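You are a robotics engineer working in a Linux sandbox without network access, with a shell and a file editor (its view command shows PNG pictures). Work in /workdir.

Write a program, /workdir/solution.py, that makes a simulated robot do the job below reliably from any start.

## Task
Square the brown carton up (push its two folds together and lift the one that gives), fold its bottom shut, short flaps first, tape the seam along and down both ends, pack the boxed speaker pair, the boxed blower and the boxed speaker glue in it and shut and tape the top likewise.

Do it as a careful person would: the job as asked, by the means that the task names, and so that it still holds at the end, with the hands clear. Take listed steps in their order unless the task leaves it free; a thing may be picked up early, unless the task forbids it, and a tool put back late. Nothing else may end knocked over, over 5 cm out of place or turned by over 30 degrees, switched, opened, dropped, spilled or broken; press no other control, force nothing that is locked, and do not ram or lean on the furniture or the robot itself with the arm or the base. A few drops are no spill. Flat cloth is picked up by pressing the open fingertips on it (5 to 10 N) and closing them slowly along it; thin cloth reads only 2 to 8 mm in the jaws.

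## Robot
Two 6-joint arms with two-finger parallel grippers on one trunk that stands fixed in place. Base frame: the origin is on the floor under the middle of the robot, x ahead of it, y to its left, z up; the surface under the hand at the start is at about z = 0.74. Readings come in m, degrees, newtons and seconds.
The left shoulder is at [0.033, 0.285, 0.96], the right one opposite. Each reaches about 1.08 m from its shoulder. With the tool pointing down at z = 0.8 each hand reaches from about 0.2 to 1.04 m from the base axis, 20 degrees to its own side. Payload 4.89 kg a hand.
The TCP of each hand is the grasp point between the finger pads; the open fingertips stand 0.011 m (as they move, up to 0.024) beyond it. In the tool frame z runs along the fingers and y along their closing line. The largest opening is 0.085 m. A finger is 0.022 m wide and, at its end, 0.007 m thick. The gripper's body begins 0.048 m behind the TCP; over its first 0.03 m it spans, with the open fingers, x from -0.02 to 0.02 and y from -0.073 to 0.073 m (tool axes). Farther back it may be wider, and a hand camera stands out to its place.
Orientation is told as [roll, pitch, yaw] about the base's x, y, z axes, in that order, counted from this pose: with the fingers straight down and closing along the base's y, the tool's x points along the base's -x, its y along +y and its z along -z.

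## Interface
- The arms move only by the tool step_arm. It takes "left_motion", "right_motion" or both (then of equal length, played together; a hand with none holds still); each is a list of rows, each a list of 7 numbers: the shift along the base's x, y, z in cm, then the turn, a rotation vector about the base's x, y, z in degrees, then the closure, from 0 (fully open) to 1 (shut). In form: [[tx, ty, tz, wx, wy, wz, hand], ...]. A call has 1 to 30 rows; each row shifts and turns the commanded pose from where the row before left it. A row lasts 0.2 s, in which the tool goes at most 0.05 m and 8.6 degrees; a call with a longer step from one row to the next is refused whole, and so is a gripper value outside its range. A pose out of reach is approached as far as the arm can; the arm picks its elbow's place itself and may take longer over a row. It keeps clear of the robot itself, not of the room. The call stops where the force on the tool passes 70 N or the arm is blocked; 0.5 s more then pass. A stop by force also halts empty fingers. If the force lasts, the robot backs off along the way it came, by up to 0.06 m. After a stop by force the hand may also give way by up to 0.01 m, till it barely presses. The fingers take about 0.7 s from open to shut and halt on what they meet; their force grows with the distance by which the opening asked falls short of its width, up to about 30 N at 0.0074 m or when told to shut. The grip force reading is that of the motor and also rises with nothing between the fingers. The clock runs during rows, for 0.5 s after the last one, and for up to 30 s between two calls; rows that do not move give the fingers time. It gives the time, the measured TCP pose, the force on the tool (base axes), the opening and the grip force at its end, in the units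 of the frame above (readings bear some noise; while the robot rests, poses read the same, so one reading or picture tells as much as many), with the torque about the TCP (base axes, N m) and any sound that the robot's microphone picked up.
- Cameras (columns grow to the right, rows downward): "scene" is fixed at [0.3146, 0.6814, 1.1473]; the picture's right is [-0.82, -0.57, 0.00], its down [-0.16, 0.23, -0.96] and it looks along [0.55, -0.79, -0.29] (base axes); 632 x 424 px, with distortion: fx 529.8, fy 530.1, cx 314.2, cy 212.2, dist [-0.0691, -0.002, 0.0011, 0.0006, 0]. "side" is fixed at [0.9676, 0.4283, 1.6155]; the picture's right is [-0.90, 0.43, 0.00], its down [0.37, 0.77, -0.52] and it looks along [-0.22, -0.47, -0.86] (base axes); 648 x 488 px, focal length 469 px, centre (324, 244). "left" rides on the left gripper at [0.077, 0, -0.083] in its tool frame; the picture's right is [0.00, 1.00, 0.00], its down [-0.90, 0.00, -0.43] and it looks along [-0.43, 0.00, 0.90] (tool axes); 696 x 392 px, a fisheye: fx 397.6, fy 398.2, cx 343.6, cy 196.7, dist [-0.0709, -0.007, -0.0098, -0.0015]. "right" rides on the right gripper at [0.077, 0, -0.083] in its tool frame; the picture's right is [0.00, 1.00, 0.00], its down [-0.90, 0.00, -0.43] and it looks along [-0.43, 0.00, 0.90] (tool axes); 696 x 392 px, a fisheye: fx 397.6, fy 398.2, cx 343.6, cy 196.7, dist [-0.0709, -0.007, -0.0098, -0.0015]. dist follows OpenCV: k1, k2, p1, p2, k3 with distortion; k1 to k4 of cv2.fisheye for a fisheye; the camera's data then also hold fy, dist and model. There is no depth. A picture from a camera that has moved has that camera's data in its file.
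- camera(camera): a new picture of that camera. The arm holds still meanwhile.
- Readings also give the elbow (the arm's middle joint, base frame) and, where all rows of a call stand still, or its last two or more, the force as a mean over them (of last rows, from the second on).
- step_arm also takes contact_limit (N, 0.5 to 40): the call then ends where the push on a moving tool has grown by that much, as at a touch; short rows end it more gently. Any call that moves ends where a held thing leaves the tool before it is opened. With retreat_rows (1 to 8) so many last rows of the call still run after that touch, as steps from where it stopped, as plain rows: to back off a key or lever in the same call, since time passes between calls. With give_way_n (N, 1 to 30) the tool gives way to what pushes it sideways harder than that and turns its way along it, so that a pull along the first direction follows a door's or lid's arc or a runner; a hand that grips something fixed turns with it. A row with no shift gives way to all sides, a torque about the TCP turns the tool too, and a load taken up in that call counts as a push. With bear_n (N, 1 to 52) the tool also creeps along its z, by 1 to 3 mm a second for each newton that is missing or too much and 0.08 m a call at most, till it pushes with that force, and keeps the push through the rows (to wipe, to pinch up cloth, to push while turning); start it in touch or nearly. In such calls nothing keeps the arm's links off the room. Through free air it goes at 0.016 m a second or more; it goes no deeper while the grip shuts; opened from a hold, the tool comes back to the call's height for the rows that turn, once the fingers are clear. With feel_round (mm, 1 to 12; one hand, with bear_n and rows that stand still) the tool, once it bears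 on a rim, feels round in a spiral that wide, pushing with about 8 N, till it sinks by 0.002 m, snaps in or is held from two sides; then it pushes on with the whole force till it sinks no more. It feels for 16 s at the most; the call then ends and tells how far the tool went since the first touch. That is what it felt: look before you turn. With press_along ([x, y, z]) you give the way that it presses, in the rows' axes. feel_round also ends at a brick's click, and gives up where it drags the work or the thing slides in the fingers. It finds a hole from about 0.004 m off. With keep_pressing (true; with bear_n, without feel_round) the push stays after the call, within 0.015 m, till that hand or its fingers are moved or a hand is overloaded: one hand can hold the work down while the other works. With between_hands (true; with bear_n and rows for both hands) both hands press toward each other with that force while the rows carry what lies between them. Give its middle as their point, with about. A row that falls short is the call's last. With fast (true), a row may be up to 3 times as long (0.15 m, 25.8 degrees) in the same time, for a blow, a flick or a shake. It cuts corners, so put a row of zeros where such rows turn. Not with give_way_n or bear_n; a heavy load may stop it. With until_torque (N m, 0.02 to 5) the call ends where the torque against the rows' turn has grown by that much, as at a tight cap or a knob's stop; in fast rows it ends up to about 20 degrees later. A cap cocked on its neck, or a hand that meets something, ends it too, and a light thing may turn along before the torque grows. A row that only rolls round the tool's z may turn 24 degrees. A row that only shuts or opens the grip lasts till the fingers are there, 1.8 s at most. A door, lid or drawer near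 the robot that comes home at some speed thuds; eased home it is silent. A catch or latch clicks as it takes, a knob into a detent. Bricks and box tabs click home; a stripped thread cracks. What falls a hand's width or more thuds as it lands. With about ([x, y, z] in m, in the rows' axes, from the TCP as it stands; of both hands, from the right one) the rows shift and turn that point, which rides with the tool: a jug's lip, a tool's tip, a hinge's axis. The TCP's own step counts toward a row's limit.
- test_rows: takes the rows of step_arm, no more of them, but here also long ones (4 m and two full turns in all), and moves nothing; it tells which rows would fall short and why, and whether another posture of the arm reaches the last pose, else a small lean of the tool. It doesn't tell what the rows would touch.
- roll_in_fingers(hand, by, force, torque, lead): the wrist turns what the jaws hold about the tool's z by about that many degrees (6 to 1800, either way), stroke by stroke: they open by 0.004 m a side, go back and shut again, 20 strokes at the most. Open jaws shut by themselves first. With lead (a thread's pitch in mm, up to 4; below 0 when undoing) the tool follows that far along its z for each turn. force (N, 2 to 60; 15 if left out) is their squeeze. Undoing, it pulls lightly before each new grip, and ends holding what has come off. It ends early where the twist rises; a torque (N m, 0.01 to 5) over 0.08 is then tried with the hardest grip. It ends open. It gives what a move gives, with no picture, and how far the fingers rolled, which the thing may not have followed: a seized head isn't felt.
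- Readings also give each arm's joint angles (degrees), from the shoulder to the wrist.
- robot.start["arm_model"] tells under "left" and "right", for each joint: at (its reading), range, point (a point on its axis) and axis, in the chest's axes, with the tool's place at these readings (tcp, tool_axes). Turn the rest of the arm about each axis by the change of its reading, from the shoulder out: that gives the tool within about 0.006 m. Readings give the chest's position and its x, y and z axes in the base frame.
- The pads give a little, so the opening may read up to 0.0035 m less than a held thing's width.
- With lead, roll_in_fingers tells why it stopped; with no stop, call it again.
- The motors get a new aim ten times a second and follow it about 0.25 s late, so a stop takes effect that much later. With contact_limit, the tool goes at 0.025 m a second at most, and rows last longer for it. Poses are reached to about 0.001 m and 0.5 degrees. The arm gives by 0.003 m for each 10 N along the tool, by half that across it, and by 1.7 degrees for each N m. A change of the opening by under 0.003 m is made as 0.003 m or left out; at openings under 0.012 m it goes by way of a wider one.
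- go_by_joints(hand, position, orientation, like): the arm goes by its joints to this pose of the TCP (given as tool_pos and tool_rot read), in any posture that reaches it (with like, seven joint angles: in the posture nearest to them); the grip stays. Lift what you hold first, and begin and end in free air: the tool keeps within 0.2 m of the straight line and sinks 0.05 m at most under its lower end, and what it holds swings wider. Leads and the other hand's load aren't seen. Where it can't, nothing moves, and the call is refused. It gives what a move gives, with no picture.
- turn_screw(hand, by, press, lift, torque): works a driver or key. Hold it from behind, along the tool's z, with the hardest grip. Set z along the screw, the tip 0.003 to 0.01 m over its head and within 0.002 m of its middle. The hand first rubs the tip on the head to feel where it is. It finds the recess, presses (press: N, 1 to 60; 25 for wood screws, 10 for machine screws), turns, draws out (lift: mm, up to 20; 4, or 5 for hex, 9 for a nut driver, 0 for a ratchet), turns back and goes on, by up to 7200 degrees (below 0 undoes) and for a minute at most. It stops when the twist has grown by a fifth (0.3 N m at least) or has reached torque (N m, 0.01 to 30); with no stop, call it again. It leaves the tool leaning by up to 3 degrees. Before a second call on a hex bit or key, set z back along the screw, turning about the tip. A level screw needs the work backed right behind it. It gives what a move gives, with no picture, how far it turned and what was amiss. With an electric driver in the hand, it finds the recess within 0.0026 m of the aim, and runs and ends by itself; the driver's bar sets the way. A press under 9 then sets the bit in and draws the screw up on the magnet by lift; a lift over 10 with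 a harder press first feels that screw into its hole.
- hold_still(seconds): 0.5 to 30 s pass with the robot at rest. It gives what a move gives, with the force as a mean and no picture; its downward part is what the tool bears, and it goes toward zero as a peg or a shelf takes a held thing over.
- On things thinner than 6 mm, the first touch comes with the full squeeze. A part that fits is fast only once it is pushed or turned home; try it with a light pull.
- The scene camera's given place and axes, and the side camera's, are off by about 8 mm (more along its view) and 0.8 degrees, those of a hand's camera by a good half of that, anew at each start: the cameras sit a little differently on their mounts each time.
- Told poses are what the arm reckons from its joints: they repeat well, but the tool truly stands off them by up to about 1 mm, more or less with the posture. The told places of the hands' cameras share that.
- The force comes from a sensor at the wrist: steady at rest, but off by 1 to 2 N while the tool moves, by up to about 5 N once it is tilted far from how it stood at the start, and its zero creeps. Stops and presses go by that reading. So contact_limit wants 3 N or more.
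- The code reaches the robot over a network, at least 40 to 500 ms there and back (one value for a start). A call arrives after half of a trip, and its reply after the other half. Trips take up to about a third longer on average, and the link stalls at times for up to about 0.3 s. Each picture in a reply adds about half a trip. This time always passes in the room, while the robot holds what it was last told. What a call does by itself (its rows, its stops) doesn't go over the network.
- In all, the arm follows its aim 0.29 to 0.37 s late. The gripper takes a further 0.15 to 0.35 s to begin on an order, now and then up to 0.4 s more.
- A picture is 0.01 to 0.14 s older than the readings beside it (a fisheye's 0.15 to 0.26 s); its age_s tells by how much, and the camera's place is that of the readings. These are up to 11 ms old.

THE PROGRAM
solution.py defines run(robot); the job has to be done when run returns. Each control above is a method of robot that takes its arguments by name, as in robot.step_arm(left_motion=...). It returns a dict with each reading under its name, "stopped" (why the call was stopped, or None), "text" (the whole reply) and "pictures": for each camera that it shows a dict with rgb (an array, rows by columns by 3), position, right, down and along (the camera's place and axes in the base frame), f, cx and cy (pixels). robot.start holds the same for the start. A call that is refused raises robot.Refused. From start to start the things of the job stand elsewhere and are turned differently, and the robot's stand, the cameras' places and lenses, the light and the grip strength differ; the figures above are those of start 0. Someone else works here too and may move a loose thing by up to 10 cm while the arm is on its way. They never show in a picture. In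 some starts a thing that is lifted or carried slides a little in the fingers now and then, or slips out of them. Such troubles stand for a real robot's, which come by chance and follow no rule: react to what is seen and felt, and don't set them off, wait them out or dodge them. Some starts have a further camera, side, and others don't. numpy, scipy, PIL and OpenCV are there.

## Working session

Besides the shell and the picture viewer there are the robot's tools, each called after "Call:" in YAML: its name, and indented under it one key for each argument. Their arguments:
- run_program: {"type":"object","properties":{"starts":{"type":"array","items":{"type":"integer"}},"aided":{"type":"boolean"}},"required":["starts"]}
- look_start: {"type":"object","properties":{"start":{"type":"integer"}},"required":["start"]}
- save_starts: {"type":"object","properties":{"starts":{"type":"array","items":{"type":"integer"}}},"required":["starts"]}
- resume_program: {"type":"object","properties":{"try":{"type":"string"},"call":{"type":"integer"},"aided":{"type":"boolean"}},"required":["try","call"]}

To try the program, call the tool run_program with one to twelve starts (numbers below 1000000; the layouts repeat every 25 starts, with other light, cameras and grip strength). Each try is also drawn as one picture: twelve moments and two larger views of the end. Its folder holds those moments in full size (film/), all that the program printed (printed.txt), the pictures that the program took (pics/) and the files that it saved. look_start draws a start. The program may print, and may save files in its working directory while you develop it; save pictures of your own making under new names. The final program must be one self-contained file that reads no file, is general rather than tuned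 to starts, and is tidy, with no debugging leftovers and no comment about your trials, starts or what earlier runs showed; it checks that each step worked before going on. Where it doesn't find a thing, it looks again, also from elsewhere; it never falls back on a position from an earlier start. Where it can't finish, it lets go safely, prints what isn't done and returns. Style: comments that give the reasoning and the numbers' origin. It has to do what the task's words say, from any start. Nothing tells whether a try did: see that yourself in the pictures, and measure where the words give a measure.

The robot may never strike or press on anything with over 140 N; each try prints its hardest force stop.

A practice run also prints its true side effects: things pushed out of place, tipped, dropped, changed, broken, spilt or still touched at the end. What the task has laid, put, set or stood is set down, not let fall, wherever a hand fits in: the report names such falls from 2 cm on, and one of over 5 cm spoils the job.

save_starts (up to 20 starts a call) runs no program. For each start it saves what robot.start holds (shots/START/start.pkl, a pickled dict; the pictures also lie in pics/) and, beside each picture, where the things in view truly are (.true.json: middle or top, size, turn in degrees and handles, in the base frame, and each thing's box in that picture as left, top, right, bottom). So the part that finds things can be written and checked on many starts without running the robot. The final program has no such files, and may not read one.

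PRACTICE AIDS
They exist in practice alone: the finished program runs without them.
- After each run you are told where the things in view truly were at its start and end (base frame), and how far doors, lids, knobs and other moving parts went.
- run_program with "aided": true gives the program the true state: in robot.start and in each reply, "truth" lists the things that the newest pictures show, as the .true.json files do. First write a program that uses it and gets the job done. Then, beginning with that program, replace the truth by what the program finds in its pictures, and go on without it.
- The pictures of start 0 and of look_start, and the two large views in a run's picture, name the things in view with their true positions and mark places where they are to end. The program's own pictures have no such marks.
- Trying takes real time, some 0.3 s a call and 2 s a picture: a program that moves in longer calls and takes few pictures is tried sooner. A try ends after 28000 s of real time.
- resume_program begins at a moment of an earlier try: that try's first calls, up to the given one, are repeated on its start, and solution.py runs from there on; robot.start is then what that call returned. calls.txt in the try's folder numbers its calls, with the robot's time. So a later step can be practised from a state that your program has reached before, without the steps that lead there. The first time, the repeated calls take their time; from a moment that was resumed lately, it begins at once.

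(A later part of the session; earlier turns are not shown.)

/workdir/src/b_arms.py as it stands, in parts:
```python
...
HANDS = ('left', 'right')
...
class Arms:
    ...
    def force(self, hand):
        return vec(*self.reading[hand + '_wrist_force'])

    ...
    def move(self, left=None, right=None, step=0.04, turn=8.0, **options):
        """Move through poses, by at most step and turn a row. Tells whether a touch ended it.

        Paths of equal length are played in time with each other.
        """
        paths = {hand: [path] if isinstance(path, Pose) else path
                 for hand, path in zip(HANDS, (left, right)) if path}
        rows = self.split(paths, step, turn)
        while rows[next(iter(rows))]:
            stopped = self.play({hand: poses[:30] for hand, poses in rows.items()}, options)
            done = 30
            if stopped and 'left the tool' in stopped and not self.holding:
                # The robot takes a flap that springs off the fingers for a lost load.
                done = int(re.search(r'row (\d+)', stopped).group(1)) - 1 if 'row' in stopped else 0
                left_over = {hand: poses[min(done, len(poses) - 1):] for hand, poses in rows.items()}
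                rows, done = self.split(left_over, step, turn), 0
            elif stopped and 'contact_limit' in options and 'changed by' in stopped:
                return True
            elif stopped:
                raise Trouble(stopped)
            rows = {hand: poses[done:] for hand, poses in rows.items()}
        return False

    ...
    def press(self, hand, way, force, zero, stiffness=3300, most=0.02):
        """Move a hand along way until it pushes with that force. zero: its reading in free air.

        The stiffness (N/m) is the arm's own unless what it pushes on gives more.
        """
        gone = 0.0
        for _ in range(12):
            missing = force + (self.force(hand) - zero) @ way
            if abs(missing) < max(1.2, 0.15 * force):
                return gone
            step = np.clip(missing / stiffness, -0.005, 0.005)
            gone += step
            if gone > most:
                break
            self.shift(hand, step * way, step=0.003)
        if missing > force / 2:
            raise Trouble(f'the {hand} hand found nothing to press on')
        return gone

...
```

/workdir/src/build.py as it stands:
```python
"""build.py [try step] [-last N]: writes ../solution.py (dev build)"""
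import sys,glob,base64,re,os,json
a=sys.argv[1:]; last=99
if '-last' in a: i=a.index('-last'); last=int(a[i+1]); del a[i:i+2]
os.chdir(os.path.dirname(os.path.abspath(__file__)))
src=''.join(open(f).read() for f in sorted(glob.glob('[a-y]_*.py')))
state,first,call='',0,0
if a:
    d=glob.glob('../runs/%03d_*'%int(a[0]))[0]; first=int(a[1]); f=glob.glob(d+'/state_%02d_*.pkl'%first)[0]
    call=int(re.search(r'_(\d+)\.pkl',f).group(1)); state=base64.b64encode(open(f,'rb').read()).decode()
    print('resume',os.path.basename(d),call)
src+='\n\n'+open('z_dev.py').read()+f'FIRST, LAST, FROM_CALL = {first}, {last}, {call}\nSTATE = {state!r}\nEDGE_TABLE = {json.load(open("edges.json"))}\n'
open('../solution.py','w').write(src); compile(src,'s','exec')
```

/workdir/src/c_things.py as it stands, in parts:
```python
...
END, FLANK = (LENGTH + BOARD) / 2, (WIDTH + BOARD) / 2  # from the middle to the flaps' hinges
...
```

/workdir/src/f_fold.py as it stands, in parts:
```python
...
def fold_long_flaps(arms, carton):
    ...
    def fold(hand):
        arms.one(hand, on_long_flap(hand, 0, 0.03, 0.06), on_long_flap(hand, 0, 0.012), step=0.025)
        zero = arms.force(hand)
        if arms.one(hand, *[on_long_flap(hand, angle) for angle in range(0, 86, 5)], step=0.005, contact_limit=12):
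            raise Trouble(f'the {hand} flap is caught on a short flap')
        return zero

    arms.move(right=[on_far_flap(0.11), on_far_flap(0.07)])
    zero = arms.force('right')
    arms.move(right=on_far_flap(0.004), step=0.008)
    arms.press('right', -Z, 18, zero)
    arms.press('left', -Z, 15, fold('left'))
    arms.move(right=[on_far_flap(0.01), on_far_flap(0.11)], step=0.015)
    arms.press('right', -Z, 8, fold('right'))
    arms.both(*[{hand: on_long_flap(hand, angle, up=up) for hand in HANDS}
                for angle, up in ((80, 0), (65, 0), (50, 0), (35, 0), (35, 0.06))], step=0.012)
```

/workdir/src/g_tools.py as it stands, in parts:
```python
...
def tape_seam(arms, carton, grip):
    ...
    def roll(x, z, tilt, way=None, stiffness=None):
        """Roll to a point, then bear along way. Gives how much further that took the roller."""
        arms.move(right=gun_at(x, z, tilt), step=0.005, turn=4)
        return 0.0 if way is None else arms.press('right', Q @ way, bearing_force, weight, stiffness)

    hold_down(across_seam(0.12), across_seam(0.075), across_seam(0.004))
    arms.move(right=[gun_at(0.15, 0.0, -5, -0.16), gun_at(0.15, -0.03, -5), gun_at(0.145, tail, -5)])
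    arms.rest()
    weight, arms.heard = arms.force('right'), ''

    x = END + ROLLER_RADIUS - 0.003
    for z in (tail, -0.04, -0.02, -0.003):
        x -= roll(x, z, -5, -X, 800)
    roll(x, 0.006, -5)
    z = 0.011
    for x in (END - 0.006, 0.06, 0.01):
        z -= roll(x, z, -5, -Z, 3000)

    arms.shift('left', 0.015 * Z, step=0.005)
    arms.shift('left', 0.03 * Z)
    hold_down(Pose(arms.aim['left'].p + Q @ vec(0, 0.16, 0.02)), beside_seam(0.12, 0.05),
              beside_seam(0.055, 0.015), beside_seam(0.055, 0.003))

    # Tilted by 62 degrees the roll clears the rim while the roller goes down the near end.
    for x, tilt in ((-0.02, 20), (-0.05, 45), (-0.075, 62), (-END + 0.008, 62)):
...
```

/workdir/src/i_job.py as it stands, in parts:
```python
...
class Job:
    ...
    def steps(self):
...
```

```bash
cd /workdir && cut -c1-230 runs/044_start24/trace.txt | sed -n '20,200p' | awk '{ $2=substr($2,1,26); print }' | sed 's/w0.000 //g' | tail -75
```

```text
139 press:275<fold_long_flaps: R p[0.75,-0.101,0.937] F[-2,-2,13] w0.036 C[0.647,-0.121,0.867] y-20 t90 a87 b-1/95/-1/92 t0/0/1/-0
140 press:275<fold_long_flaps: R p[0.75,-0.101,0.936] F[0,-1,15] w0.037 C[0.647,-0.121,0.866] y-20 t90 a87 b-1/95/-1/92 t0/0/1/-0
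141 fold:605<fold_long_flaps:6 L p[0.741,0.041,0.994] F[0,0,1] C[0.647,-0.121,0.866] y-20 t90 a87 b-1/95/-1/92 t0/0/1/-0
142 fold:607<fold_long_flaps:6 L p[0.717,-0.028,0.952] F[-2,4,7] C[0.646,-0.125,0.867] y-18 t90 a87 b-1/95/80/92 t1/0/1/-0
143 press:275<fold_long_flaps: L p[0.717,-0.028,0.949] F[-2,3,7] C[0.646,-0.124,0.867] y-18 t90 a87 b-1/95/82/92 t1/0/1/-0
144 press:275<fold_long_flaps: L p[0.717,-0.029,0.946] F[-2,2,6] C[0.646,-0.124,0.867] y-18 t90 a87 b-1/95/86/92 t1/0/1/-0
145 press:275<fold_long_flaps: L p[0.716,-0.029,0.944] F[-2,2,6] C[0.646,-0.124,0.866] y-18 t90 a87 b-1/95/89/92 t1/0/1/-0
146 press:275<fold_long_flaps: L p[0.716,-0.029,0.942] F[-2,3,9] C[0.646,-0.124,0.866] y-18 t90 a87 b-1/95/90/92 t1/0/1/-0
147 press:275<fold_long_flaps: L p[0.716,-0.029,0.942] F[-2,4,11] C[0.646,-0.124,0.866] y-18 t90 a87 b-1/95/90/92 t1/0/1/-0
148 press:275<fold_long_flaps: L p[0.716,-0.029,0.942] F[-3,4,13] C[0.646,-0.124,0.866] y-18 t90 a87 b-1/95/90/92 t1/0/1/-0
149 press:275<fold_long_flaps: L p[0.716,-0.029,0.942] F[-3,4,15] C[0.646,-0.124,0.866] y-18 t90 a87 b-1/95/90/92 t1/0/1/-0
150 fold_long_flaps:616<fold_l R p[0.749,-0.102,1.047] F[0,0,-1] w0.035 C[0.646,-0.125,0.866] y-18 t90 a87 b-1/94/90/92 t1/0/1/-0
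151 fold:605<fold_long_flaps:6 R p[0.677,-0.168,0.995] F[0,-1,0] C[0.646,-0.124,0.866] y-18 t90 a87 b-1/93/90/92 t1/0/1/-0
152 fold:607<fold_long_flaps:6 R p[0.701,-0.098,0.952] F[-1,-4,5] C[0.647,-0.123,0.866] y-18 t90 a87 b78/90/90/92 t1/0/2/-0
153 press:275<fold_long_flaps: R p[0.701,-0.098,0.951] F[-1,-3,5] C[0.647,-0.124,0.866] y-18 t90 a87 b80/90/90/92 t1/0/2/-0
154 press:275<fold_long_flaps: R p[0.702,-0.097,0.95] F[-1,-4,5] C[0.647,-0.124,0.866] y-18 t90 a87 b80/90/90/92 t1/0/2/-0
155 press:275<fold_long_flaps: R p[0.702,-0.098,0.949] F[-1,-4,5] C[0.647,-0.124,0.866] y-18 t90 a87 b81/90/90/92 t1/0/2/-0
156 press:275<fold_long_flaps: R p[0.702,-0.098,0.948] F[-1,-4,5] C[0.647,-0.124,0.866] y-18 t90 a87 b82/90/90/92 t1/0/2/-0
157 press:275<fold_long_flaps: R p[0.702,-0.098,0.947] F[0,-2,5] C[0.647,-0.124,0.866] y-18 t90 a87 b83/90/90/92 t1/0/2/-0
158 press:275<fold_long_flaps: R p[0.702,-0.097,0.946] F[1,-2,5] C[0.647,-0.124,0.866] y-18 t90 a87 b85/90/90/92 t1/0/2/-0
159 press:275<fold_long_flaps: R p[0.702,-0.097,0.945] F[1,-2,5] C[0.647,-0.124,0.866] y-18 t90 a87 b85/90/90/92 t1/0/2/-0
160 press:275<fold_long_flaps: R p[0.701,-0.097,0.944] F[1,-2,5] C[0.647,-0.124,0.866] y-18 t90 a87 b86/90/90/92 t1/0/2/-0
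161 press:275<fold_long_flaps: R p[0.702,-0.097,0.943] F[2,-2,5] C[0.647,-0.124,0.866] y-18 t90 a87 b87/90/90/92 t1/0/2/-0
162 press:275<fold_long_flaps: R p[0.701,-0.097,0.943] F[2,-2,5] C[0.647,-0.124,0.866] y-18 t90 a87 b88/90/90/92 t1/0/2/-0
163 press:275<fold_long_flaps: R p[0.702,-0.097,0.942] F[2,-2,5] C[0.647,-0.124,0.866] y-18 t90 a87 b89/90/90/92 t1/0/2/-0
164 press:275<fold_long_flaps: R p[0.702,-0.097,0.941] F[2,-2,5] C[0.647,-0.124,0.866] y-18 t90 a87 b90/90/90/92 t1/0/2/-0
165 fold_long_flaps:618<fold_l L p[0.727,-0.0,1.05] F[0,0,1] R p[0.691,-0.126,1.049] F[1,-1,-1] C[0.647,-0.124,0.866] y-18 t90 a88 b51/89/53/92 t1/0/2/-0
166 shoot:384<carton:407 L p[0.607,0.135,1.145] F[0,1,0] w0.085 R p[0.528,-0.186,1.145] F[0,-1,-1] w0.085 C[0.647,-0.124,0.866] y-18 t90 a88 b51/89/53/92 t1/0/2/-0
170 shoot:384<gun:417 R p[0.746,-0.605,1.007] F[0,0,0] w0.085 C[0.647,-0.124,0.866] y-18 t90 a88 b51/89/53/92 t1/0/2/-0
173 take_gun:727<tape:981 R p[0.78,-0.615,0.82] F[0,-1,0] w0.048 C[0.647,-0.124,0.866] y-18 t90 a88 b51/89/53/92 t1/0/2/-0
174 take_gun:728<tape:981 R p[0.781,-0.616,0.769] F[0,-1,0] w0.048 C[0.647,-0.124,0.866] y-18 t90 a88 b51/89/53/92 t1/0/2/-0
175 take_gun:730<tape:981 R p[0.781,-0.616,0.77] F[-1,0,1] w0.022 C[0.647,-0.124,0.866] y-18 t90 a88 b51/89/53/92 t1/0/2/-0
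176 take_gun:736<tape:981 R p[0.78,-0.616,0.8] F[0,-1,-3] w0.022 C[0.647,-0.124,0.866] y-18 t90 a88 b51/89/53/92 t1/0/2/-0
177 take_gun:737<tape:981 R p[0.78,-0.616,0.969] F[0,-1,-4] w0.022 C[0.647,-0.124,0.866] y-18 t90 a88 b51/89/53/92 t1/0/2/-0
178 shoot:384<grip:422 L p[0.713,-0.152,1.119] F[0,1,1] w0.085 R p[0.66,-0.4,1.0] F[0,-1,-5] w0.022 C[0.647,-0.124,0.866] y-18 t90 a88 b51/89/53/92 t1/0/2/-0
181 grip:423<tape:981 L p[0.66,0.149,1.149] F[-1,0,0] w0.085 C[0.647,-0.124,0.866] y-18 t90 a88 b51/89/53/92 t1/0/2/-0
182 shoot:384<carton:407 L p[0.606,0.132,1.143] F[0,0,0] w0.085 C[0.647,-0.124,0.866] y-18 t90 a88 b51/89/53/92 t1/0/2/-0
185 hold_down:767<tape_seam:78 L p[0.625,-0.036,1.008] F[0,0,1] w0.081 C[0.647,-0.124,0.866] y-18 t90 a88 b51/89/53/92 t1/0/2/-0
186 hold_down:769<tape_seam:78 L p[0.626,-0.036,0.941] F[1,-1,10] w0.082 C[0.647,-0.124,0.866] y-18 t90 a87 b78/89/77/92 t1/0/2/-0
187 press:275<hold_down:770 L p[0.626,-0.036,0.938] F[1,-1,11] w0.082 C[0.647,-0.124,0.866] y-18 t90 a87 b83/90/83/92 t1/0/2/-0
188 press:275<hold_down:770 L p[0.626,-0.036,0.935] F[1,-1,12] w0.082 C[0.647,-0.124,0.866] y-18 t90 a87 b88/90/88/92 t1/0/2/-0
189 press:275<hold_down:770 L p[0.626,-0.036,0.933] F[1,0,14] w0.082 C[0.647,-0.124,0.866] y-18 t90 a87 b90/90/90/92 t1/0/2/-0
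190 press:275<hold_down:770 L p[0.627,-0.036,0.932] F[2,0,19] w0.084 C[0.647,-0.124,0.866] y-18 t90 a87 b90/90/90/92 t2/0/1/-0
191 press:275<hold_down:770 L p[0.627,-0.037,0.932] F[1,1,20] w0.083 C[0.647,-0.125,0.866] y-18 t90 a87 b90/90/90/92 t2/0/1/-0
192 tape_seam:781<tape:982 R p[0.862,-0.106,1.049] F[1,0,-3] w0.022 C[0.647,-0.125,0.866] y-18 t90 a87 b90/90/90/92 t2/0/1/-0
194 roll:777<tape_seam:787 R p[0.839,-0.099,1.05] F[5,-2,-4] w0.022 C[0.647,-0.125,0.866] y-18 t90 a87 b90/90/90/92 t2/0/1/-0
195 press:275<roll:778 R p[0.836,-0.098,1.05] F[6,-2,-4] w0.022 C[0.647,-0.125,0.866] y-18 t90 a87 b90/90/90/92 t2/0/1/-0
196 press:275<roll:778 R p[0.834,-0.098,1.05] F[7,-1,-4] w0.022 C[0.647,-0.125,0.866] y-18 t90 a87 b90/90/90/92 t2/0/1/-0
197 press:275<roll:778 R p[0.832,-0.096,1.05] F[7,-2,-4] w0.022 C[0.647,-0.125,0.866] y-18 t90 a87 b90/90/90/92 t2/0/1/-0
198 roll:777<tape_seam:787 R p[0.832,-0.096,1.072] F[6,-2,-5] w0.022 C[0.646,-0.125,0.866] y-18 t90 a87 b90/90/90/92 t2/0/1/-0 heard: rip
199 press:275<roll:778 R p[0.829,-0.096,1.072] F[8,-2,-4] w0.023 C[0.646,-0.125,0.866] y-18 t90 a87 b90/90/90/92 t2/0/1/-0
200 roll:777<tape_seam:787 R p[0.829,-0.096,1.091] F[7,-2,-5] w0.023 C[0.646,-0.125,0.867] y-18 t90 a87 b90/90/90/92 t2/0/1/-0 heard: rip
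201 press:275<roll:778 R p[0.828,-0.095,1.092] F[8,-3,-4] w0.023 C[0.646,-0.125,0.867] y-18 t90 a87 b90/90/90/92 t2/0/1/-0
202 roll:777<tape_seam:787 R p[0.827,-0.095,1.109] F[7,-2,-5] w0.023 C[0.646,-0.125,0.867] y-18 t90 a87 b90/90/90/92 t2/0/1/-0 heard: rip
203 roll:777<tape_seam:788 R p[0.827,-0.095,1.119] F[6,-2,-1] w0.023 C[0.647,-0.125,0.866] y-18 t90 a87 b90/90/90/92 t2/0/1/-0 heard: rip
204 roll:777<tape_seam:791 R p[0.825,-0.094,1.124] F[4,-1,-1] w0.023 C[0.647,-0.125,0.866] y-18 t90 a87 b90/90/90/92 t2/0/1/-0
205 press:275<roll:778 R p[0.825,-0.094,1.124] F[4,-2,2] w0.023 C[0.647,-0.125,0.866] y-18 t90 a87 b90/90/90/92 t2/0/1/-0
206 press:275<roll:778 R p[0.825,-0.094,1.124] F[5,-2,2] w0.023 C[0.647,-0.125,0.866] y-18 t90 a87 b90/90/90/92 t2/0/1/-0
207 press:275<roll:778 R p[0.825,-0.094,1.123] F[6,-1,2] w0.023 C[0.647,-0.125,0.866] y-18 t90 a87 b90/90/90/92 t2/0/1/-0
208 press:275<roll:778 R p[0.825,-0.094,1.123] F[6,-2,2] w0.023 C[0.647,-0.125,0.866] y-18 t90 a87 b90/90/90/92 t2/0/1/-0
209 press:275<roll:778 R p[0.826,-0.094,1.121] F[7,-2,1] w0.023 C[0.647,-0.125,0.866] y-18 t90 a87 b90/90/90/92 t2/0/1/-0
210 press:275<roll:778 R p[0.826,-0.094,1.12] F[7,-2,1] w0.023 C[0.647,-0.125,0.866] y-18 t90 a88 b90/90/90/92 t2/0/1/-0
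211 press:275<roll:778 R p[0.826,-0.095,1.119] F[7,-1,1] w0.023 C[0.647,-0.125,0.866] y-18 t90 a88 b90/90/90/92 t2/0/1/-0
212 press:275<roll:778 R p[0.826,-0.095,1.119] F[8,-2,3] w0.023 C[0.647,-0.125,0.866] y-18 t90 a88 b90/90/90/92 t2/0/1/-0
213 roll:777<tape_seam:791 R p[0.784,-0.081,1.118] F[10,-2,-1] w0.030 C[0.646,-0.125,0.866] y-18 t90 a88 b90/90/90/92 t2/0/1/-0
214 press:275<roll:778 R p[0.783,-0.082,1.116] F[8,-3,-1] w0.030 C[0.646,-0.125,0.866] y-18 t90 a88 b90/90/90/92 t2/0/1/-0
215 press:275<roll:778 R p[0.784,-0.081,1.113] F[8,-3,-3] w0.031 C[0.646,-0.125,0.867] y-18 t90 a88 b90/90/90/92 t2/0/1/-0
216 press:275<roll:778 R p[0.784,-0.081,1.112] F[9,-3,-2] w0.031 C[0.646,-0.125,0.867] y-18 t90 a88 b90/90/90/92 t2/0/1/-0
217 press:275<roll:778 R p[0.784,-0.082,1.11] F[8,-3,-3] w0.031 C[0.646,-0.125,0.867] y-18 t90 a88 b90/90/90/92 t2/0/1/-0
218 press:275<roll:778 R p[0.784,-0.081,1.107] F[8,-3,-3] w0.031 C[0.646,-0.125,0.867] y-18 t90 a88 b90/90/90/92 t2/0/1/-0
219 press:275<roll:778 R p[0.783,-0.081,1.106] F[8,-2,-2] w0.031 C[0.646,-0.125,0.867] y-18 t90 a88 b90/90/90/92 t2/0/1/-0
220 press:275<roll:778 R p[0.783,-0.082,1.104] F[8,-2,-3] w0.031 C[0.646,-0.125,0.866] y-18 t90 a88 b90/90/90/92 t2/0/1/-0
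221 press:275<roll:778 R p[0.783,-0.081,1.102] F[8,-2,-2] w0.031 C[0.646,-0.125,0.866] y-18 t90 a87 b90/90/90/92 t2/0/1/-0
222 press:275<roll:778 R p[0.783,-0.082,1.099] F[8,-2,-2] w0.031 C[0.646,-0.125,0.866] y-18 t90 a87 b90/90/90/92 t2/0/1/-0
223 press:275<roll:778 R p[0.784,-0.081,1.098] F[8,-3,-2] w0.031 C[0.646,-0.125,0.866] y-18 t90 a87 b90/90/90/92 t2/0/1/-0
```

```bash
cd /workdir && ls -t dev | head -20; for f in $(ls -t dev/*.py | head -12); do grep -l "roller\|ROLLER" $f; done
```

```text
e20.py
ops2.py
e19.py
e18.py
e17.py
e16.py
e15.py
model.py
e14.py
e13.py
e12.py
e10.py
gun.py
ops.py
e11.py
lib1.py
e9.py
e8.py
e7.py
e6.py
dev/e18.py
dev/model.py
```

View /workdir/runs/044_start24/film.png

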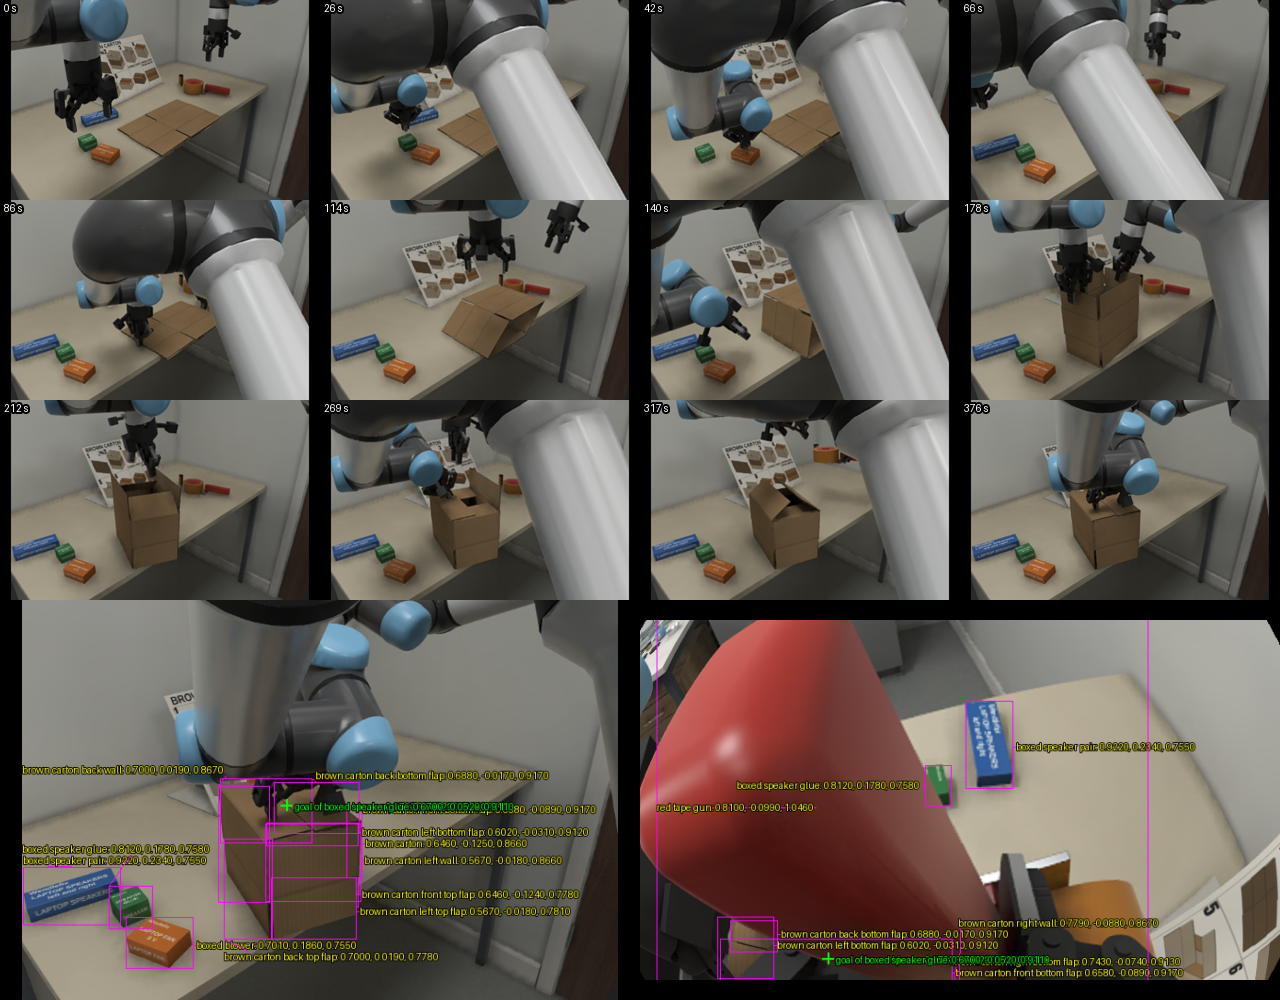

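```bash
cd /workdir && cat dev/e18.py; cat dev/gun.py | head -60; ls runs/03[6-9]* runs/04[0-1]* | head -60
```

```text
def run(robot):
    b = Bot(robot)
    b.pic('side')
    c = A(0.7385, -0.1, 0.917); Q = rot(Z, -14.4)
    grip = (A(-0.0555, -0.0175, -0.006), rpy_to_R([0, -34.8, 0]))
    b.cmd['left'] = b.cmd['left']._replace(w=0.08)
    def roller():
        Rg = b.R('right') @ grip[1].T
        return Q.T @ (b.pos('right') + Rg @ (ROLLER - grip[0]) - c)
    def st(tag, rep):
        T = b.truth
        print(tag, 'at', roller().round(4), 'F', (Q.T @ b.F('right')).round(1), 'FL', (Q.T @ b.F('left')).round(0), T['brown carton']['centre'][:2], [h[7:] for h in heard(rep)] or '')
    def go(x, z, phi, **kw):
        st('%.3f %.3f %d' % (x, z, phi), b.move(right=[gun_pose(grip, c + Q @ A(x, 0, z), Gof(Q, phi))], **kw))
    def bear(dx, dz, along, n, rows):
        st('bear', b.move(right=[(b.P('right') + Q @ A(dx, 0, dz), None, None, rows)], bear_n=n, press_along=[float(v) for v in Q @ unit(along)]))
    st('0', b.hold(0.5))
    for x, z in ((-0.116, 0.006), (-0.120, 0.002), (-0.121, -0.004), (-0.118, -0.010)):
        go(x, z, 62, step=0.003)
    bear(0, 0, A(1, 0, 0), 6, 5)
    for i in range(3): bear(0, -0.015, A(1, 0, 0), 6, 5)
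    x, _, z = roller()
    for phi in (54, 48, 44, 41): go(x - 0.003, z, phi, turn=3)
    go(-0.17, z, 45, step=0.01)
    b.move(left=[(b.P('left') + 0.012 * Z,)], step=0.005); b.move(left=[(b.P('left') + 0.02 * Z,)], step=0.005); b.move(left=[(b.P('left') + Q @ A(0, 0.1, 0.07),)])
    b.move(right=[gun_pose(grip, c + Q @ A(-0.15, -0.05, 0.05), Gof(Q, 45)), gun_pose(grip, c + Q @ A(0.05, -0.25, 0.05), Gof(Q, 10))])
    regrip(b)
    b.move(left=[look_pose(c + Q @ A(-0.25, 0.12, 0.15), c, Y)]); b.pic('left', 'l1')
    b.move(left=[PARK['left']])
    b.pic('side', 'd')
ROLLER = A(0.1415, -0.0505, 0.0)
def pick_gun(b, alpha=0, ug=-0.043, dz=0.0):
    g = b.truth['red tape gun']; c = A(*g['centre']); Rg = rot(Z, g['yaw'])
    Rl = rot(Y, -alpha) @ R0; pl = A(ug, -0.0175, dz)       # tool in the gun's frame
    p, R = c + Rg @ pl, Rg @ Rl
    b.move(right=[(A(*b.P('right')[:2], 0.98), None), (p - 0.10 * R[:, 2] - 0.01 * Rg[:, 0], R, 0.045), (p, R)])
    b.move(right=[(None, None, 0.0, 6)], say='grip')
    b.move(right=[(p + 0.03 * Z, R)], step=0.005)
    b.move(right=[(p + 0.2 * Z, R)], say='lift')
    return regrip(b)
def regrip(b):
    """in-hand pose from the truth: slip about the closing axis and along the pads"""
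    g = b.truth['red tape gun']; R = b.R('right'); p = b.pos('right')
    v = R[:, 1]
    d = A(*g['centre']) - A(*g['handles'][0]); u = unit(d - v * (d @ v))
    Rg = np.column_stack([u, v, np.cross(u, v)])
    pl = Rg.T @ (p - A(*g['centre'])); Rl = Rg.T @ R
    print('in hand', pl.round(4), R_to_rpy(Rl).round(1))
    pl[1] = -0.0175
    return pl, Rl
def gun_pose(grip, roller, Rg):
    return roller + Rg @ (grip[0] - ROLLER), Rg @ grip[1]
def Gof(Q, phi): return Q @ rot(Y, -phi) @ np.column_stack([-Z, X, -Y])
runs/036_start24:
a.pkl
a.png
b.pkl
b.png
bs.pkl
bs.png
c.pkl
c.png
calls.txt
d.pkl
d.png
ds.pkl
ds.png
film
film.png
pics
printed.txt
solution.py

runs/037_start24:
calls.txt
film
film.png
pics
printed.txt
solution.py

runs/038_start24:
calls.txt
d.pkl
d.png
film
film.png
l1.pkl
l1.png
pics
printed.txt
solution.py

runs/039_start24:
a.pkl
a.png
b.pkl
b.png
calls.txt
film
film.png
pics
printed.txt
solution.py

runs/040_start24:
calls.txt
film
film.png
pics
printed.txt
solution.py
```

```bash
cd /workdir && cat dev/e17.py | cut -c1-260; cut -c1-200 runs/036_start24/printed.txt | head -60
```

```text
def run(robot):
    b = Bot(robot)
    b.pic('side')
    c = A(0.7385, -0.1, 0.917); Q = rot(Z, -14.4)
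    grip = (A(-0.0555, -0.0175, -0.006), rpy_to_R([0, -34.8, 0]))
    b.cmd['left'] = b.cmd['left']._replace(w=0.07)
    def st(tag, rep):
        T = b.truth
        print(tag, 'F', (Q.T @ b.F('right')).round(1), 'FL', (Q.T @ b.F('left')).round(0), T['brown carton']['centre'][:2], [h[7:] for h in heard(rep)] or '')
    def go(x, z, phi, **kw):
        st('%.3f %.3f %d' % (x, z, phi), b.move(right=[gun_pose(grip, c + Q @ A(x, 0, z), Gof(Q, phi))], **kw))
    st('L', b.move(left=[(b.P('left') - 0.011 * Z,)], step=0.002))
    go(0.14, -0.06, -5)
    for x in (0.119, 0.113): go(x, -0.06, -5, step=0.003)
    for z in (-0.045, -0.03, -0.003): go(x, z, -5, step=0.005)
    go(0.113, 0.006, -5, step=0.004)
    go(0.107, 0.010, -5, step=0.004)
    go(0.01, 0.010, -5, step=0.008)
    b.move(left=[(b.P('left') + 0.015 * Z,)], step=0.005)
    b.move(left=[(b.P('left') + 0.03 * Z,)], step=0.015)
    R = Q @ rot(X, -45) @ rot(Z, 90) @ R0
    HB = lambda z, y=0.055: at(c, Q, (0.0, y, z), R, 0.08, (-0.011, 0, 0))
    b.move(left=[(b.P('left') + Q @ A(0, 0.16, 0.02),), HB(0.05, 0.12), HB(0.012)])
    for z in (0.0, -0.009): st('HB', b.move(left=[HB(z)], step=0.003))
    for x, phi in ((-0.02, 20), (-0.05, 45), (-0.095, 62)): go(x, 0.008, phi, step=0.008, turn=6)
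    for x, z in ((-0.108, 0.007), (-0.114, 0.002), (-0.114, -0.005), (-0.113, -0.015), (-0.111, -0.025), (-0.110, -0.04), (-0.110, -0.058)):
        go(x, z, 62, step=0.004)
    for phi in (48, 42): go(-0.112, -0.058, phi, turn=3)
    go(-0.17, -0.058, 45, step=0.01)
    b.move(left=[HB(0.02)], step=0.005); b.move(left=[HB(0.08, 0.15)])
    b.move(right=[gun_pose(grip, c + Q @ A(-0.17, -0.25, 0.0), Gof(Q, 45))])
    b.move(left=[look_pose(c + Q @ A(-0.25, 0.12, 0.15), c, Y)]); b.pic('left', 'l1')
    b.move(left=[PARK['left']])
    b.pic('side', 'd')
L F [ 1.2  0.5 -3.8] FL [ 2. -1. 14.] [0.717, -0.174, 0.866] 90.4 87.3 []
0.140 -0.060 -5 F [ 1.7  0.4 -4.4] FL [ 2. -3. 14.] [0.717, -0.173, 0.866] 90.4 87.8 []
0.126 -0.060 -5 F [ 1.9  0.2 -3.2] FL [ 2. -2. 14.] [0.717, -0.173, 0.866] 90.4 87.9 []
0.122 -0.060 -5 F [ 4.2 -0.3 -3.7] FL [ 1. -2. 14.] [0.717, -0.173, 0.866] 90.4 88.1 []
0.119 -0.060 -5 F [ 5.6  0.8 -3.8] FL [ 1. -2. 13.] [0.716, -0.173, 0.866] 90.4 88.4 []
0.119 -0.030 -5 F [ 4.3  0.1 -4.3] FL [ 0. -2. 12.] [0.716, -0.172, 0.866] 90.4 89.4 []
0.119 -0.003 -5 F [ 4.2  0.1 -4.2] FL [ 0. -2. 12.] [0.716, -0.171, 0.866] 90.4 89.7 []
0.117 0.007 -5 F [ 2.7  0.6 -3.5] FL [ 1. -2. 12.] [0.716, -0.171, 0.866] 90.4 90.1 []
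0.110 0.011 -5 F [2.7 0.5 0.9] FL [ 1. -2. 12.] [0.716, -0.171, 0.866] 90.4 90.4 ['heard: rip']
0.010 0.011 -5 F [2.7 0.3 4.1] FL [ 1. -2. 11.] [0.716, -0.171, 0.866] 90.4 90.4 ['heard: rip, rip']
STOP stopped in row 3 (left hand): the held thing left the tool; the commanded pose is now the measured one
HB F [ 1.6  0.4 -2.5] FL [1. 0. 2.] [0.716, -0.174, 0.866] 90.4 90.4 []
HB F [ 1.6  0.4 -2.7] FL [-0.  1.  5.] [0.716, -0.174, 0.866] 90.3 90.4 []
HB F [ 1.6  0.5 -2.9] FL [-1.  1.  9.] [0.716, -0.174, 0.866] 90.3 90.4 []
-0.020 0.011 20 F [ 1.3  0.2 -0.3] FL [0. 1. 9.] [0.716, -0.174, 0.866] 90.3 90.4 ['heard: rip']
-0.050 0.011 45 F [ 1.5  0.3 -0.4] FL [-0.  1.  9.] [0.716, -0.174, 0.866] 90.3 90.4 ['heard: rip, rip']
-0.085 0.011 62 F [ 0.5  0.3 -0.5] FL [-0.  1.  9.] [0.716, -0.174, 0.866] 90.3 90.4 ['heard: rip, rip']
-0.105 0.011 62 F [-0.6 -0.1  1.4] FL [-0.  0.  9.] [0.716, -0.174, 0.866] 90.3 90.4 ['heard: rip']
-0.112 0.009 62 F [0.6 0.1 1.6] FL [-0.  1.  9.] [0.716, -0.174, 0.866] 90.3 90.4 []
-0.117 0.004 62 F [-1.4  0.4 -3.9] FL [1. 0. 9.] [0.718, -0.174, 0.866] 90.3 90.4 ['heard: rip']
-0.119 -0.005 62 F [-0.3  0.1 -4.1] FL [ 2. -0.  9.] [0.718, -0.174, 0.867] 90.3 90.4 []
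-0.119 -0.020 62 F [-1.5  0.  -4.6] FL [ 2. -0.  9.] [0.718, -0.174, 0.866] 90.3 90.4 []
-0.119 -0.040 62 F [-2.   0.4 -4.5] FL [ 2. -0.  9.] [0.718, -0.174, 0.866] 90.3 90.4 []
-0.119 -0.058 62 F [-2.6  0.6 -3.8] FL [ 2. -1.  8.] [0.718, -0.174, 0.866] 90.2 90.4 []
-0.119 -0.058 52 F [-1.3 -0.3 -4.9] FL [2. 1. 9.] [0.718, -0.174, 0.866] 90.2 90.4 []
-0.119 -0.058 46 F [-0.8 -0.3 -4.5] FL [1. 0. 9.] [0.718, -0.174, 0.866] 90.2 90.4 []
-0.119 -0.058 42 F [-1.6  0.3 -5.4] FL [1. 0. 9.] [0.718, -0.174, 0.866] 90.2 90.4 ['heard: snap']
-0.119 -0.058 38 F [-4.9  0.7 -3.1] FL [2. 0. 8.] [0.718, -0.174, 0.866] 90.2 90.4 []
-0.119 -0.058 34 F [-6.9 -0.  -0.7] FL [3. 0. 8.] [0.722, -0.175, 0.866] 90.2 90.4 []
-0.170 -0.058 40 F [ 1.   0.2 -5. ] FL [2. 1. 8.] [0.722, -0.175, 0.866] 90.2 90.4 []
```

```bash
cd /workdir && python - <<'E'
p='src/g_tools.py'; s=open(p).read()
s=s.replace("""    roll(x, 0.006, -5)
    z = 0.011
    for x in (END - 0.006, 0.06, 0.01):
""","""    # The grip has given by some millimetres, so the way round the edge counts from the wall as felt.
    roll(x, 0.007, -5)
    z = 0.012
    roll(x - 0.006, z, -5)
    for x in (x - 0.018, 0.05, 0.01):
""")
open(p,'w').write(s)
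p='src/b_arms.py'; s=open(p).read()
s=s.replace("""        gone = 0.0
        for _ in range(12):
            missing = force + (self.force(hand) - zero) @ way
            if abs(missing) < max(1.2, 0.15 * force):
                return gone
            step = np.clip(missing / stiffness, -0.005, 0.005)
""","""        gone, before = 0.0, np.inf
        for _ in range(12):
            missing = force + (self.force(hand) - zero) @ way
            if abs(missing) < max(1.2, 0.15 * force):
                return gone
            # While the force hardly grows, something soft is giving way: take longer steps.
            eager = 2 if 0.8 * before < missing else 1
            step, before = np.clip(eager * missing / stiffness, -0.005, 0.005), abs(missing)
""")
open(p,'w').write(s)
p='src/f_fold.py'; s=open(p).read()
s=s.replace("""    arms.press('right', -Z, 8, fold('right'))
""","""    arms.press('right', -Z, 10, fold('right'))
""")
open(p,'w').write(s)
E
python src/build.py 44 6
```

```text
resume 044_start24 169
```

Call:
resume_program:
  try: "044_start24"
  call: 169
  aided: true

```text
start 24: the program ran to its end; ended at 361 s after 35 calls; force stops 0; side effects: spares gun is still touched; picture: runs/045_start24/film.png
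truly, at the start (base frame, m): brown carton middle [0.704, -0.16, 0.742], turned -90.0 degrees; boxed speaker pair middle [0.946, -0.048, 0.755], turned -102.0 degrees; brown carton inside top [0.659, -0.16, 0.818], turned -90.0 degrees; boxed blower middle [0.713, 0.082, 0.755], turned -160.0 degrees; boxed speaker glue middle [0.812, 0.091, 0.758], turned -96.0 degrees; brown carton right bottom flap middle [0.619, -0.345, 0.744], turned to -0.0 degrees (shut 90.0, open 0.0); brown carton back bottom flap middle [0.615, -0.31, 0.751], turned to 0.0 degrees (shut 90.0, open 0.0); brown carton back wall middle [0.704, -0.31, 0.751], turned to 178.0 degrees (shut 90.0, open 0.0); brown carton back top flap middle [0.793, -0.31, 0.751], turned to 0.0 degrees (shut 90.0, open 0.0); red tape gun middle [0.818, -0.589, 0.769], turned 13.0 degrees; brown carton front bottom flap middle [0.615, -0.16, 0.742], turned to 0.0 degrees (shut 90.0, open 0.0); brown carton left bottom flap middle [0.619, -0.125, 0.748], turned to 0.0 degrees (shut 90.0, open 0.0); brown carton left wall middle [0.704, -0.125, 0.748], turned to 2.0 degrees (shut 90.0, open 0.0); brown carton front top flap middle [0.793, -0.16, 0.742], turned to 0.0 degrees (shut 90.0, open 0.0); brown carton left top flap middle [0.789, -0.125, 0.748], turned to 0.0 degrees (shut 90.0, open 0.0)
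truly, at the end (base frame, m): brown carton middle [0.647, -0.125, 0.866], turned -18.0 degrees; boxed speaker pair middle [0.922, 0.234, 0.755], turned -102.0 degrees; brown carton inside top [0.67, -0.052, 0.911], turned -18.0 degrees; boxed blower middle [0.701, 0.186, 0.755], turned -160.0 degrees; boxed speaker glue middle [0.812, 0.178, 0.758], turned -96.0 degrees; brown carton left bottom flap middle [0.603, -0.032, 0.912], turned to 92.0 degrees (shut 90.0, open 0.0); brown carton front bottom flap middle [0.658, -0.089, 0.917], turned to 90.3 degrees (shut 90.0, open 0.0); brown carton back bottom flap middle [0.688, -0.018, 0.917], turned to 90.3 degrees (shut 90.0, open 0.0); red tape gun middle [0.742, -0.076, 1.067], turned 175.0 degrees; brown carton left wall middle [0.567, -0.019, 0.866], turned to 87.4 degrees (shut 90.0, open 0.0); brown carton back wall middle [0.7, 0.019, 0.866], turned to 92.6 degrees (shut 90.0, open 0.0); brown carton right bottom flap middle [0.744, -0.075, 0.913], turned to 90.0 degrees (shut 90.0, open 0.0); brown carton left top flap middle [0.567, -0.019, 0.782], turned to 0.0 degrees (shut 90.0, open 0.0); brown carton front top flap middle [0.647, -0.124, 0.778], turned to 2.2 degrees (shut 90.0, open 0.0); brown carton back top flap middle [0.7, 0.018, 0.778], turned to 0.5 degrees (shut 90.0, open 0.0)
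truly, parts that move: brown carton right bottom flap turns from 90 (shut) to 0 (open) degrees: -0 at the start, -0 to 90 on the way, 90 at the end; brown carton back bottom flap turns from 90 (shut) to 0 (open) degrees: 0 at the start, -1.5 to 90.5 on the way, 90.3 at the end; brown carton back wall turns from 90 (shut) to 0 (open) degrees: 178 at the start, 45 to 178 on the way, 92.6 at the end; brown carton back top flap turns from 90 (shut) to 0 (open) degrees: 0 at the start, 0 to 2.4 on the way, 0.5 at the end; brown carton front bottom flap turns from 90 (shut) to 0 (open) degrees: 0 at the start, -1.5 to 90.3 on the way, 90.3 at the end; brown carton left bottom flap turns from 90 (shut) to 0 (open) degrees: 0 at the start, 0 to 167.2 on the way, 92 at the end; brown carton left wall turns from 90 (shut) to 0 (open) degrees: 2 at the start, 2 to 135 on the way, 87.4 at the end; brown carton front top flap turns from 90 (shut) to 0 (open) degrees: 0 at the start, 0 to 2.2 on the way, 2.2 at the end
[169] STEP 6 tape the bottom t=0
[181] grip (-0.055 -0.018 -0.007) 34.6
[184] look (upended (0.674 -0.052 -18.0) 87.5 (51.4 88.7 52.8 92.1))
[204] TROUBLE stopped in row 3 (left hand): the held thing left the tool; the commanded pose is now the measured one ((tape 986) (tape_seam 797) (shift 217) (one 214) (move 205))
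```

```bash
cd /workdir && python - <<'E'
p='src/b_arms.py'; s=open(p).read()
s=s.replace("""            if stopped and 'left the tool' in stopped and not self.holding:
""","""            if stopped and 'left the tool' in stopped and not any(
                    hand in paths and f'({other} hand)' not in stopped
                    for hand, other in zip(HANDS, HANDS[::-1]) if hand in self.holding):
""")
open(p,'w').write(s)
E
python src/build.py 44 6; tail -14 runs/045_start24/trace.txt | cut -c1-200
```

```text
resume 044_start24 169
190 press:277<hold_down:772 L p[0.627,-0.037,0.932] F[1,0,21] w0.084 C[0.647,-0.125,0.866] y-18 t90 a87 b90/90/90/92 t2/0/1/-0  
191 tape_seam:783<tape:986 R p[0.862,-0.105,1.049] F[1,0,-3] w0.022 C[0.647,-0.125,0.866] y-18 t90 a87 b90/90/90/92 t2/0/1/-0  
193 roll:779<tape_seam:789 R p[0.84,-0.098,1.05] F[5,-1,-4] w0.022 C[0.647,-0.125,0.866] y-18 t90 a87 b90/90/90/92 t2/0/1/-0  
194 press:277<roll:780 R p[0.837,-0.098,1.05] F[5,-1,-4] w0.022 C[0.647,-0.125,0.866] y-18 t90 a87 b90/90/90/92 t2/0/1/-0  
195 press:277<roll:780 R p[0.832,-0.096,1.05] F[8,-2,-4] w0.022 C[0.647,-0.125,0.866] y-18 t90 a87 b90/90/90/92 t2/0/1/-0  
196 roll:779<tape_seam:789 R p[0.832,-0.096,1.072] F[6,-2,-5] w0.022 C[0.646,-0.125,0.866] y-18 t90 a87 b90/90/90/92 t2/0/1/-0  heard: rip
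197 roll:779<tape_seam:789 R p[0.832,-0.096,1.091] F[6,-2,-5] w0.022 C[0.646,-0.125,0.867] y-18 t90 a87 b90/90/90/92 t2/0/1/-0  heard: rip
198 roll:779<tape_seam:789 R p[0.832,-0.096,1.108] F[7,-1,-5] w0.022 C[0.646,-0.125,0.867] y-18 t90 a87 b90/90/90/92 t2/0/1/-0  heard: rip
199 roll:779<tape_seam:791 R p[0.832,-0.096,1.119] F[4,-1,-3] w0.022 C[0.647,-0.125,0.866] y-18 t90 a87 b90/90/90/92 t2/0/1/-0  heard: rip
200 roll:779<tape_seam:793 R p[0.824,-0.093,1.124] F[2,0,1] w0.022 C[0.647,-0.125,0.866] y-18 t90 a87 b90/90/90/92 t2/0/1/-0  
201 roll:779<tape_seam:795 R p[0.813,-0.09,1.124] F[3,-1,3] w0.022 C[0.647,-0.125,0.866] y-18 t90 a87 b90/90/90/92 t2/0/1/-0  
202 roll:779<tape_seam:795 R p[0.772,-0.077,1.124] F[2,-1,3] w0.022 C[0.647,-0.125,0.866] y-18 t90 a87 b90/90/90/92 t2/0/1/-0  heard: rip, rip
203 roll:779<tape_seam:795 R p[0.733,-0.065,1.124] F[3,0,4] w0.022 C[0.647,-0.125,0.866] y-18 t90 a87 b90/90/90/92 t2/0/1/-0  heard: rip
204 tape_seam:797<tape:986 L p[0.626,-0.036,0.936] F[0,0,1] w0.078 C[0.647,-0.125,0.866] y-18 t90 a87 b90/90/90/92 t2/0/0/-0 stopped in row 3 (left hand): the held thing left the tool;  
```

Call:
resume_program:
  try: "044_start24"
  call: 169
  aided: true

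```text
start 24: the program ran to its end; ended at 878 s after 320 calls; force stops 0; side effects: none; picture: runs/046_start24/film.png
truly, at the start (base frame, m): brown carton middle [0.704, -0.16, 0.742], turned -90.0 degrees; boxed speaker pair middle [0.946, -0.048, 0.755], turned -102.0 degrees; brown carton inside top [0.659, -0.16, 0.818], turned -90.0 degrees; boxed blower middle [0.713, 0.082, 0.755], turned -160.0 degrees; boxed speaker glue middle [0.812, 0.091, 0.758], turned -96.0 degrees; brown carton right bottom flap middle [0.619, -0.345, 0.744], turned to -0.0 degrees (shut 90.0, open 0.0); brown carton back bottom flap middle [0.615, -0.31, 0.751], turned to 0.0 degrees (shut 90.0, open 0.0); brown carton back wall middle [0.704, -0.31, 0.751], turned to 178.0 degrees (shut 90.0, open 0.0); brown carton back top flap middle [0.793, -0.31, 0.751], turned to 0.0 degrees (shut 90.0, open 0.0); red tape gun middle [0.818, -0.589, 0.769], turned 13.0 degrees; brown carton front bottom flap middle [0.615, -0.16, 0.742], turned to 0.0 degrees (shut 90.0, open 0.0); brown carton left bottom flap middle [0.619, -0.125, 0.748], turned to 0.0 degrees (shut 90.0, open 0.0); brown carton left wall middle [0.704, -0.125, 0.748], turned to 2.0 degrees (shut 90.0, open 0.0); brown carton front top flap middle [0.793, -0.16, 0.742], turned to 0.0 degrees (shut 90.0, open 0.0); brown carton left top flap middle [0.789, -0.125, 0.748], turned to 0.0 degrees (shut 90.0, open 0.0)
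truly, at the end (base frame, m): brown carton middle [0.653, -0.131, 0.792], turned 157.0 degrees; boxed speaker pair middle [0.696, -0.067, 0.762], turned -23.0 degrees; boxed blower middle [0.684, -0.061, 0.792], turned 157.0 degrees; boxed speaker glue middle [0.747, -0.089, 0.795], turned -113.0 degrees; brown carton right top flap middle [0.613, -0.029, 0.839], turned to 90.0 degrees (shut 90.0, open 0.0); brown carton back top flap middle [0.692, -0.022, 0.843], turned to 90.3 degrees (shut 90.0, open 0.0); brown carton front top flap middle [0.668, -0.096, 0.843], turned to 90.1 degrees (shut 90.0, open 0.0); brown carton right wall middle [0.577, -0.015, 0.792], turned to 87.4 degrees (shut 90.0, open 0.0); brown carton back wall middle [0.708, 0.013, 0.792], turned to 92.6 degrees (shut 90.0, open 0.0); brown carton left top flap middle [0.747, -0.09, 0.839], turned to 90.0 degrees (shut 90.0, open 0.0); brown carton right bottom flap middle [0.613, -0.029, 0.745], turned to 89.7 degrees (shut 90.0, open 0.0); brown carton back bottom flap middle [0.692, -0.023, 0.742], turned to 90.0 degrees (shut 90.0, open 0.0); brown carton front bottom flap middle [0.668, -0.096, 0.742], turned to 90.0 degrees (shut 90.0, open 0.0); brown carton left wall middle [0.783, -0.103, 0.792], turned to 87.4 degrees (shut 90.0, open 0.0); brown carton left bottom flap middle [0.747, -0.09, 0.745], turned to 89.7 degrees (shut 90.0, open 0.0)
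truly, parts that move: brown carton right bottom flap turns from 90 (shut) to 0 (open) degrees: -0 at the start, -0 to 90 on the way, 89.7 at the end; brown carton back bottom flap turns from 90 (shut) to 0 (open) degrees: 0 at the start, 0 to 90.3 on the way, 90 at the end; brown carton back wall turns from 90 (shut) to 0 (open) degrees: 178 at the start, 92.5 to 178 on the way, 92.6 at the end; brown carton back top flap turns from 90 (shut) to 0 (open) degrees: 0 at the start, 0 to 90.3 on the way, 90.3 at the end; brown carton front bottom flap turns from 90 (shut) to 0 (open) degrees: 0 at the start, 0 to 90.3 on the way, 90 at the end; brown carton left bottom flap turns from 90 (shut) to 0 (open) degrees: 0 at the start, 0 to 92.1 on the way, 89.7 at the end; brown carton left wall turns from 90 (shut) to 0 (open) degrees: 2 at the start, 2 to 87.5 on the way, 87.4 at the end; brown carton front top flap turns from 90 (shut) to 0 (open) degrees: 0 at the start, 0 to 90.3 on the way, 90.1 at the end
[169] STEP 6 tape the bottom t=0
[181] grip (-0.055 -0.018 -0.007) 34.6
[184] look (upended (0.674 -0.052 -18.0) 87.5 (51.4 88.7 52.8 92.1))
[249] grip (-0.056 -0.017 -0.007) 33.7
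[258] look (upended (0.674 -0.053 -18.0) 87.4 (90.1 90.0 90.3 92.0))
[262] STEP 7 turn the carton over t=462
[289] look (upright (0.680 -0.059 -24.0) 92.5 (1.000 0.000 0.900 0.000))
[289] STEP 8 pack the boxes t=509
[292] speaker pair (0.922 0.234 -102.0) (0.922 0.234 -102.0)
[305] speaker pair (0.018 -0.001 -0.082) -23.0 0
[309] look (upright (0.680 -0.059 -24.0) 92.5 (1.000 0.000 0.900 0.000))
[312] blower (0.701 0.186 -160.0) (0.701 0.186 -160.0)
[325] blower (0.004 -0.000 -0.052) 156.0 0
[329] look (upright (0.680 -0.059 -24.0) 92.5 (1.000 0.000 0.900 0.000))
[332] speaker glue (0.812 0.178 -96.0) (0.812 0.178 -96.0)
[345] speaker glue (0.074 0.000 -0.049) -114.0 0
[349] look (upright (0.680 -0.059 -24.0) 92.5 (1.000 0.000 0.900 0.000))
[349] STEP 9 fold the top's short flaps t=619
[353] look (upright (0.680 -0.059 -24.0) 92.5 (1.000 0.000 0.900 0.000))
[361] look (upright (0.680 -0.059 -23.0) 92.5 (0.600 49.9 0.700 48.7))
[370] look (upright (0.678 -0.065 -26.0) 92.5 (0.600 49.7 0.700 88.2))
[370] STEP 10 fold the top's long flaps t=666
[399] look (upright (0.679 -0.060 -23.0) 92.5 (49.5 88.7 52.4 88.7))
[399] STEP 11 tape the top t=718
[411] grip (-0.055 -0.018 -0.006) 34.2
[414] look (upright (0.679 -0.060 -23.0) 92.5 (49.5 88.7 52.4 88.7))
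[476] grip (-0.055 -0.018 -0.007) 33.6
[485] look (upright (0.680 -0.059 -23.0) 92.6 (90.1 90.0 90.3 90.0))
```

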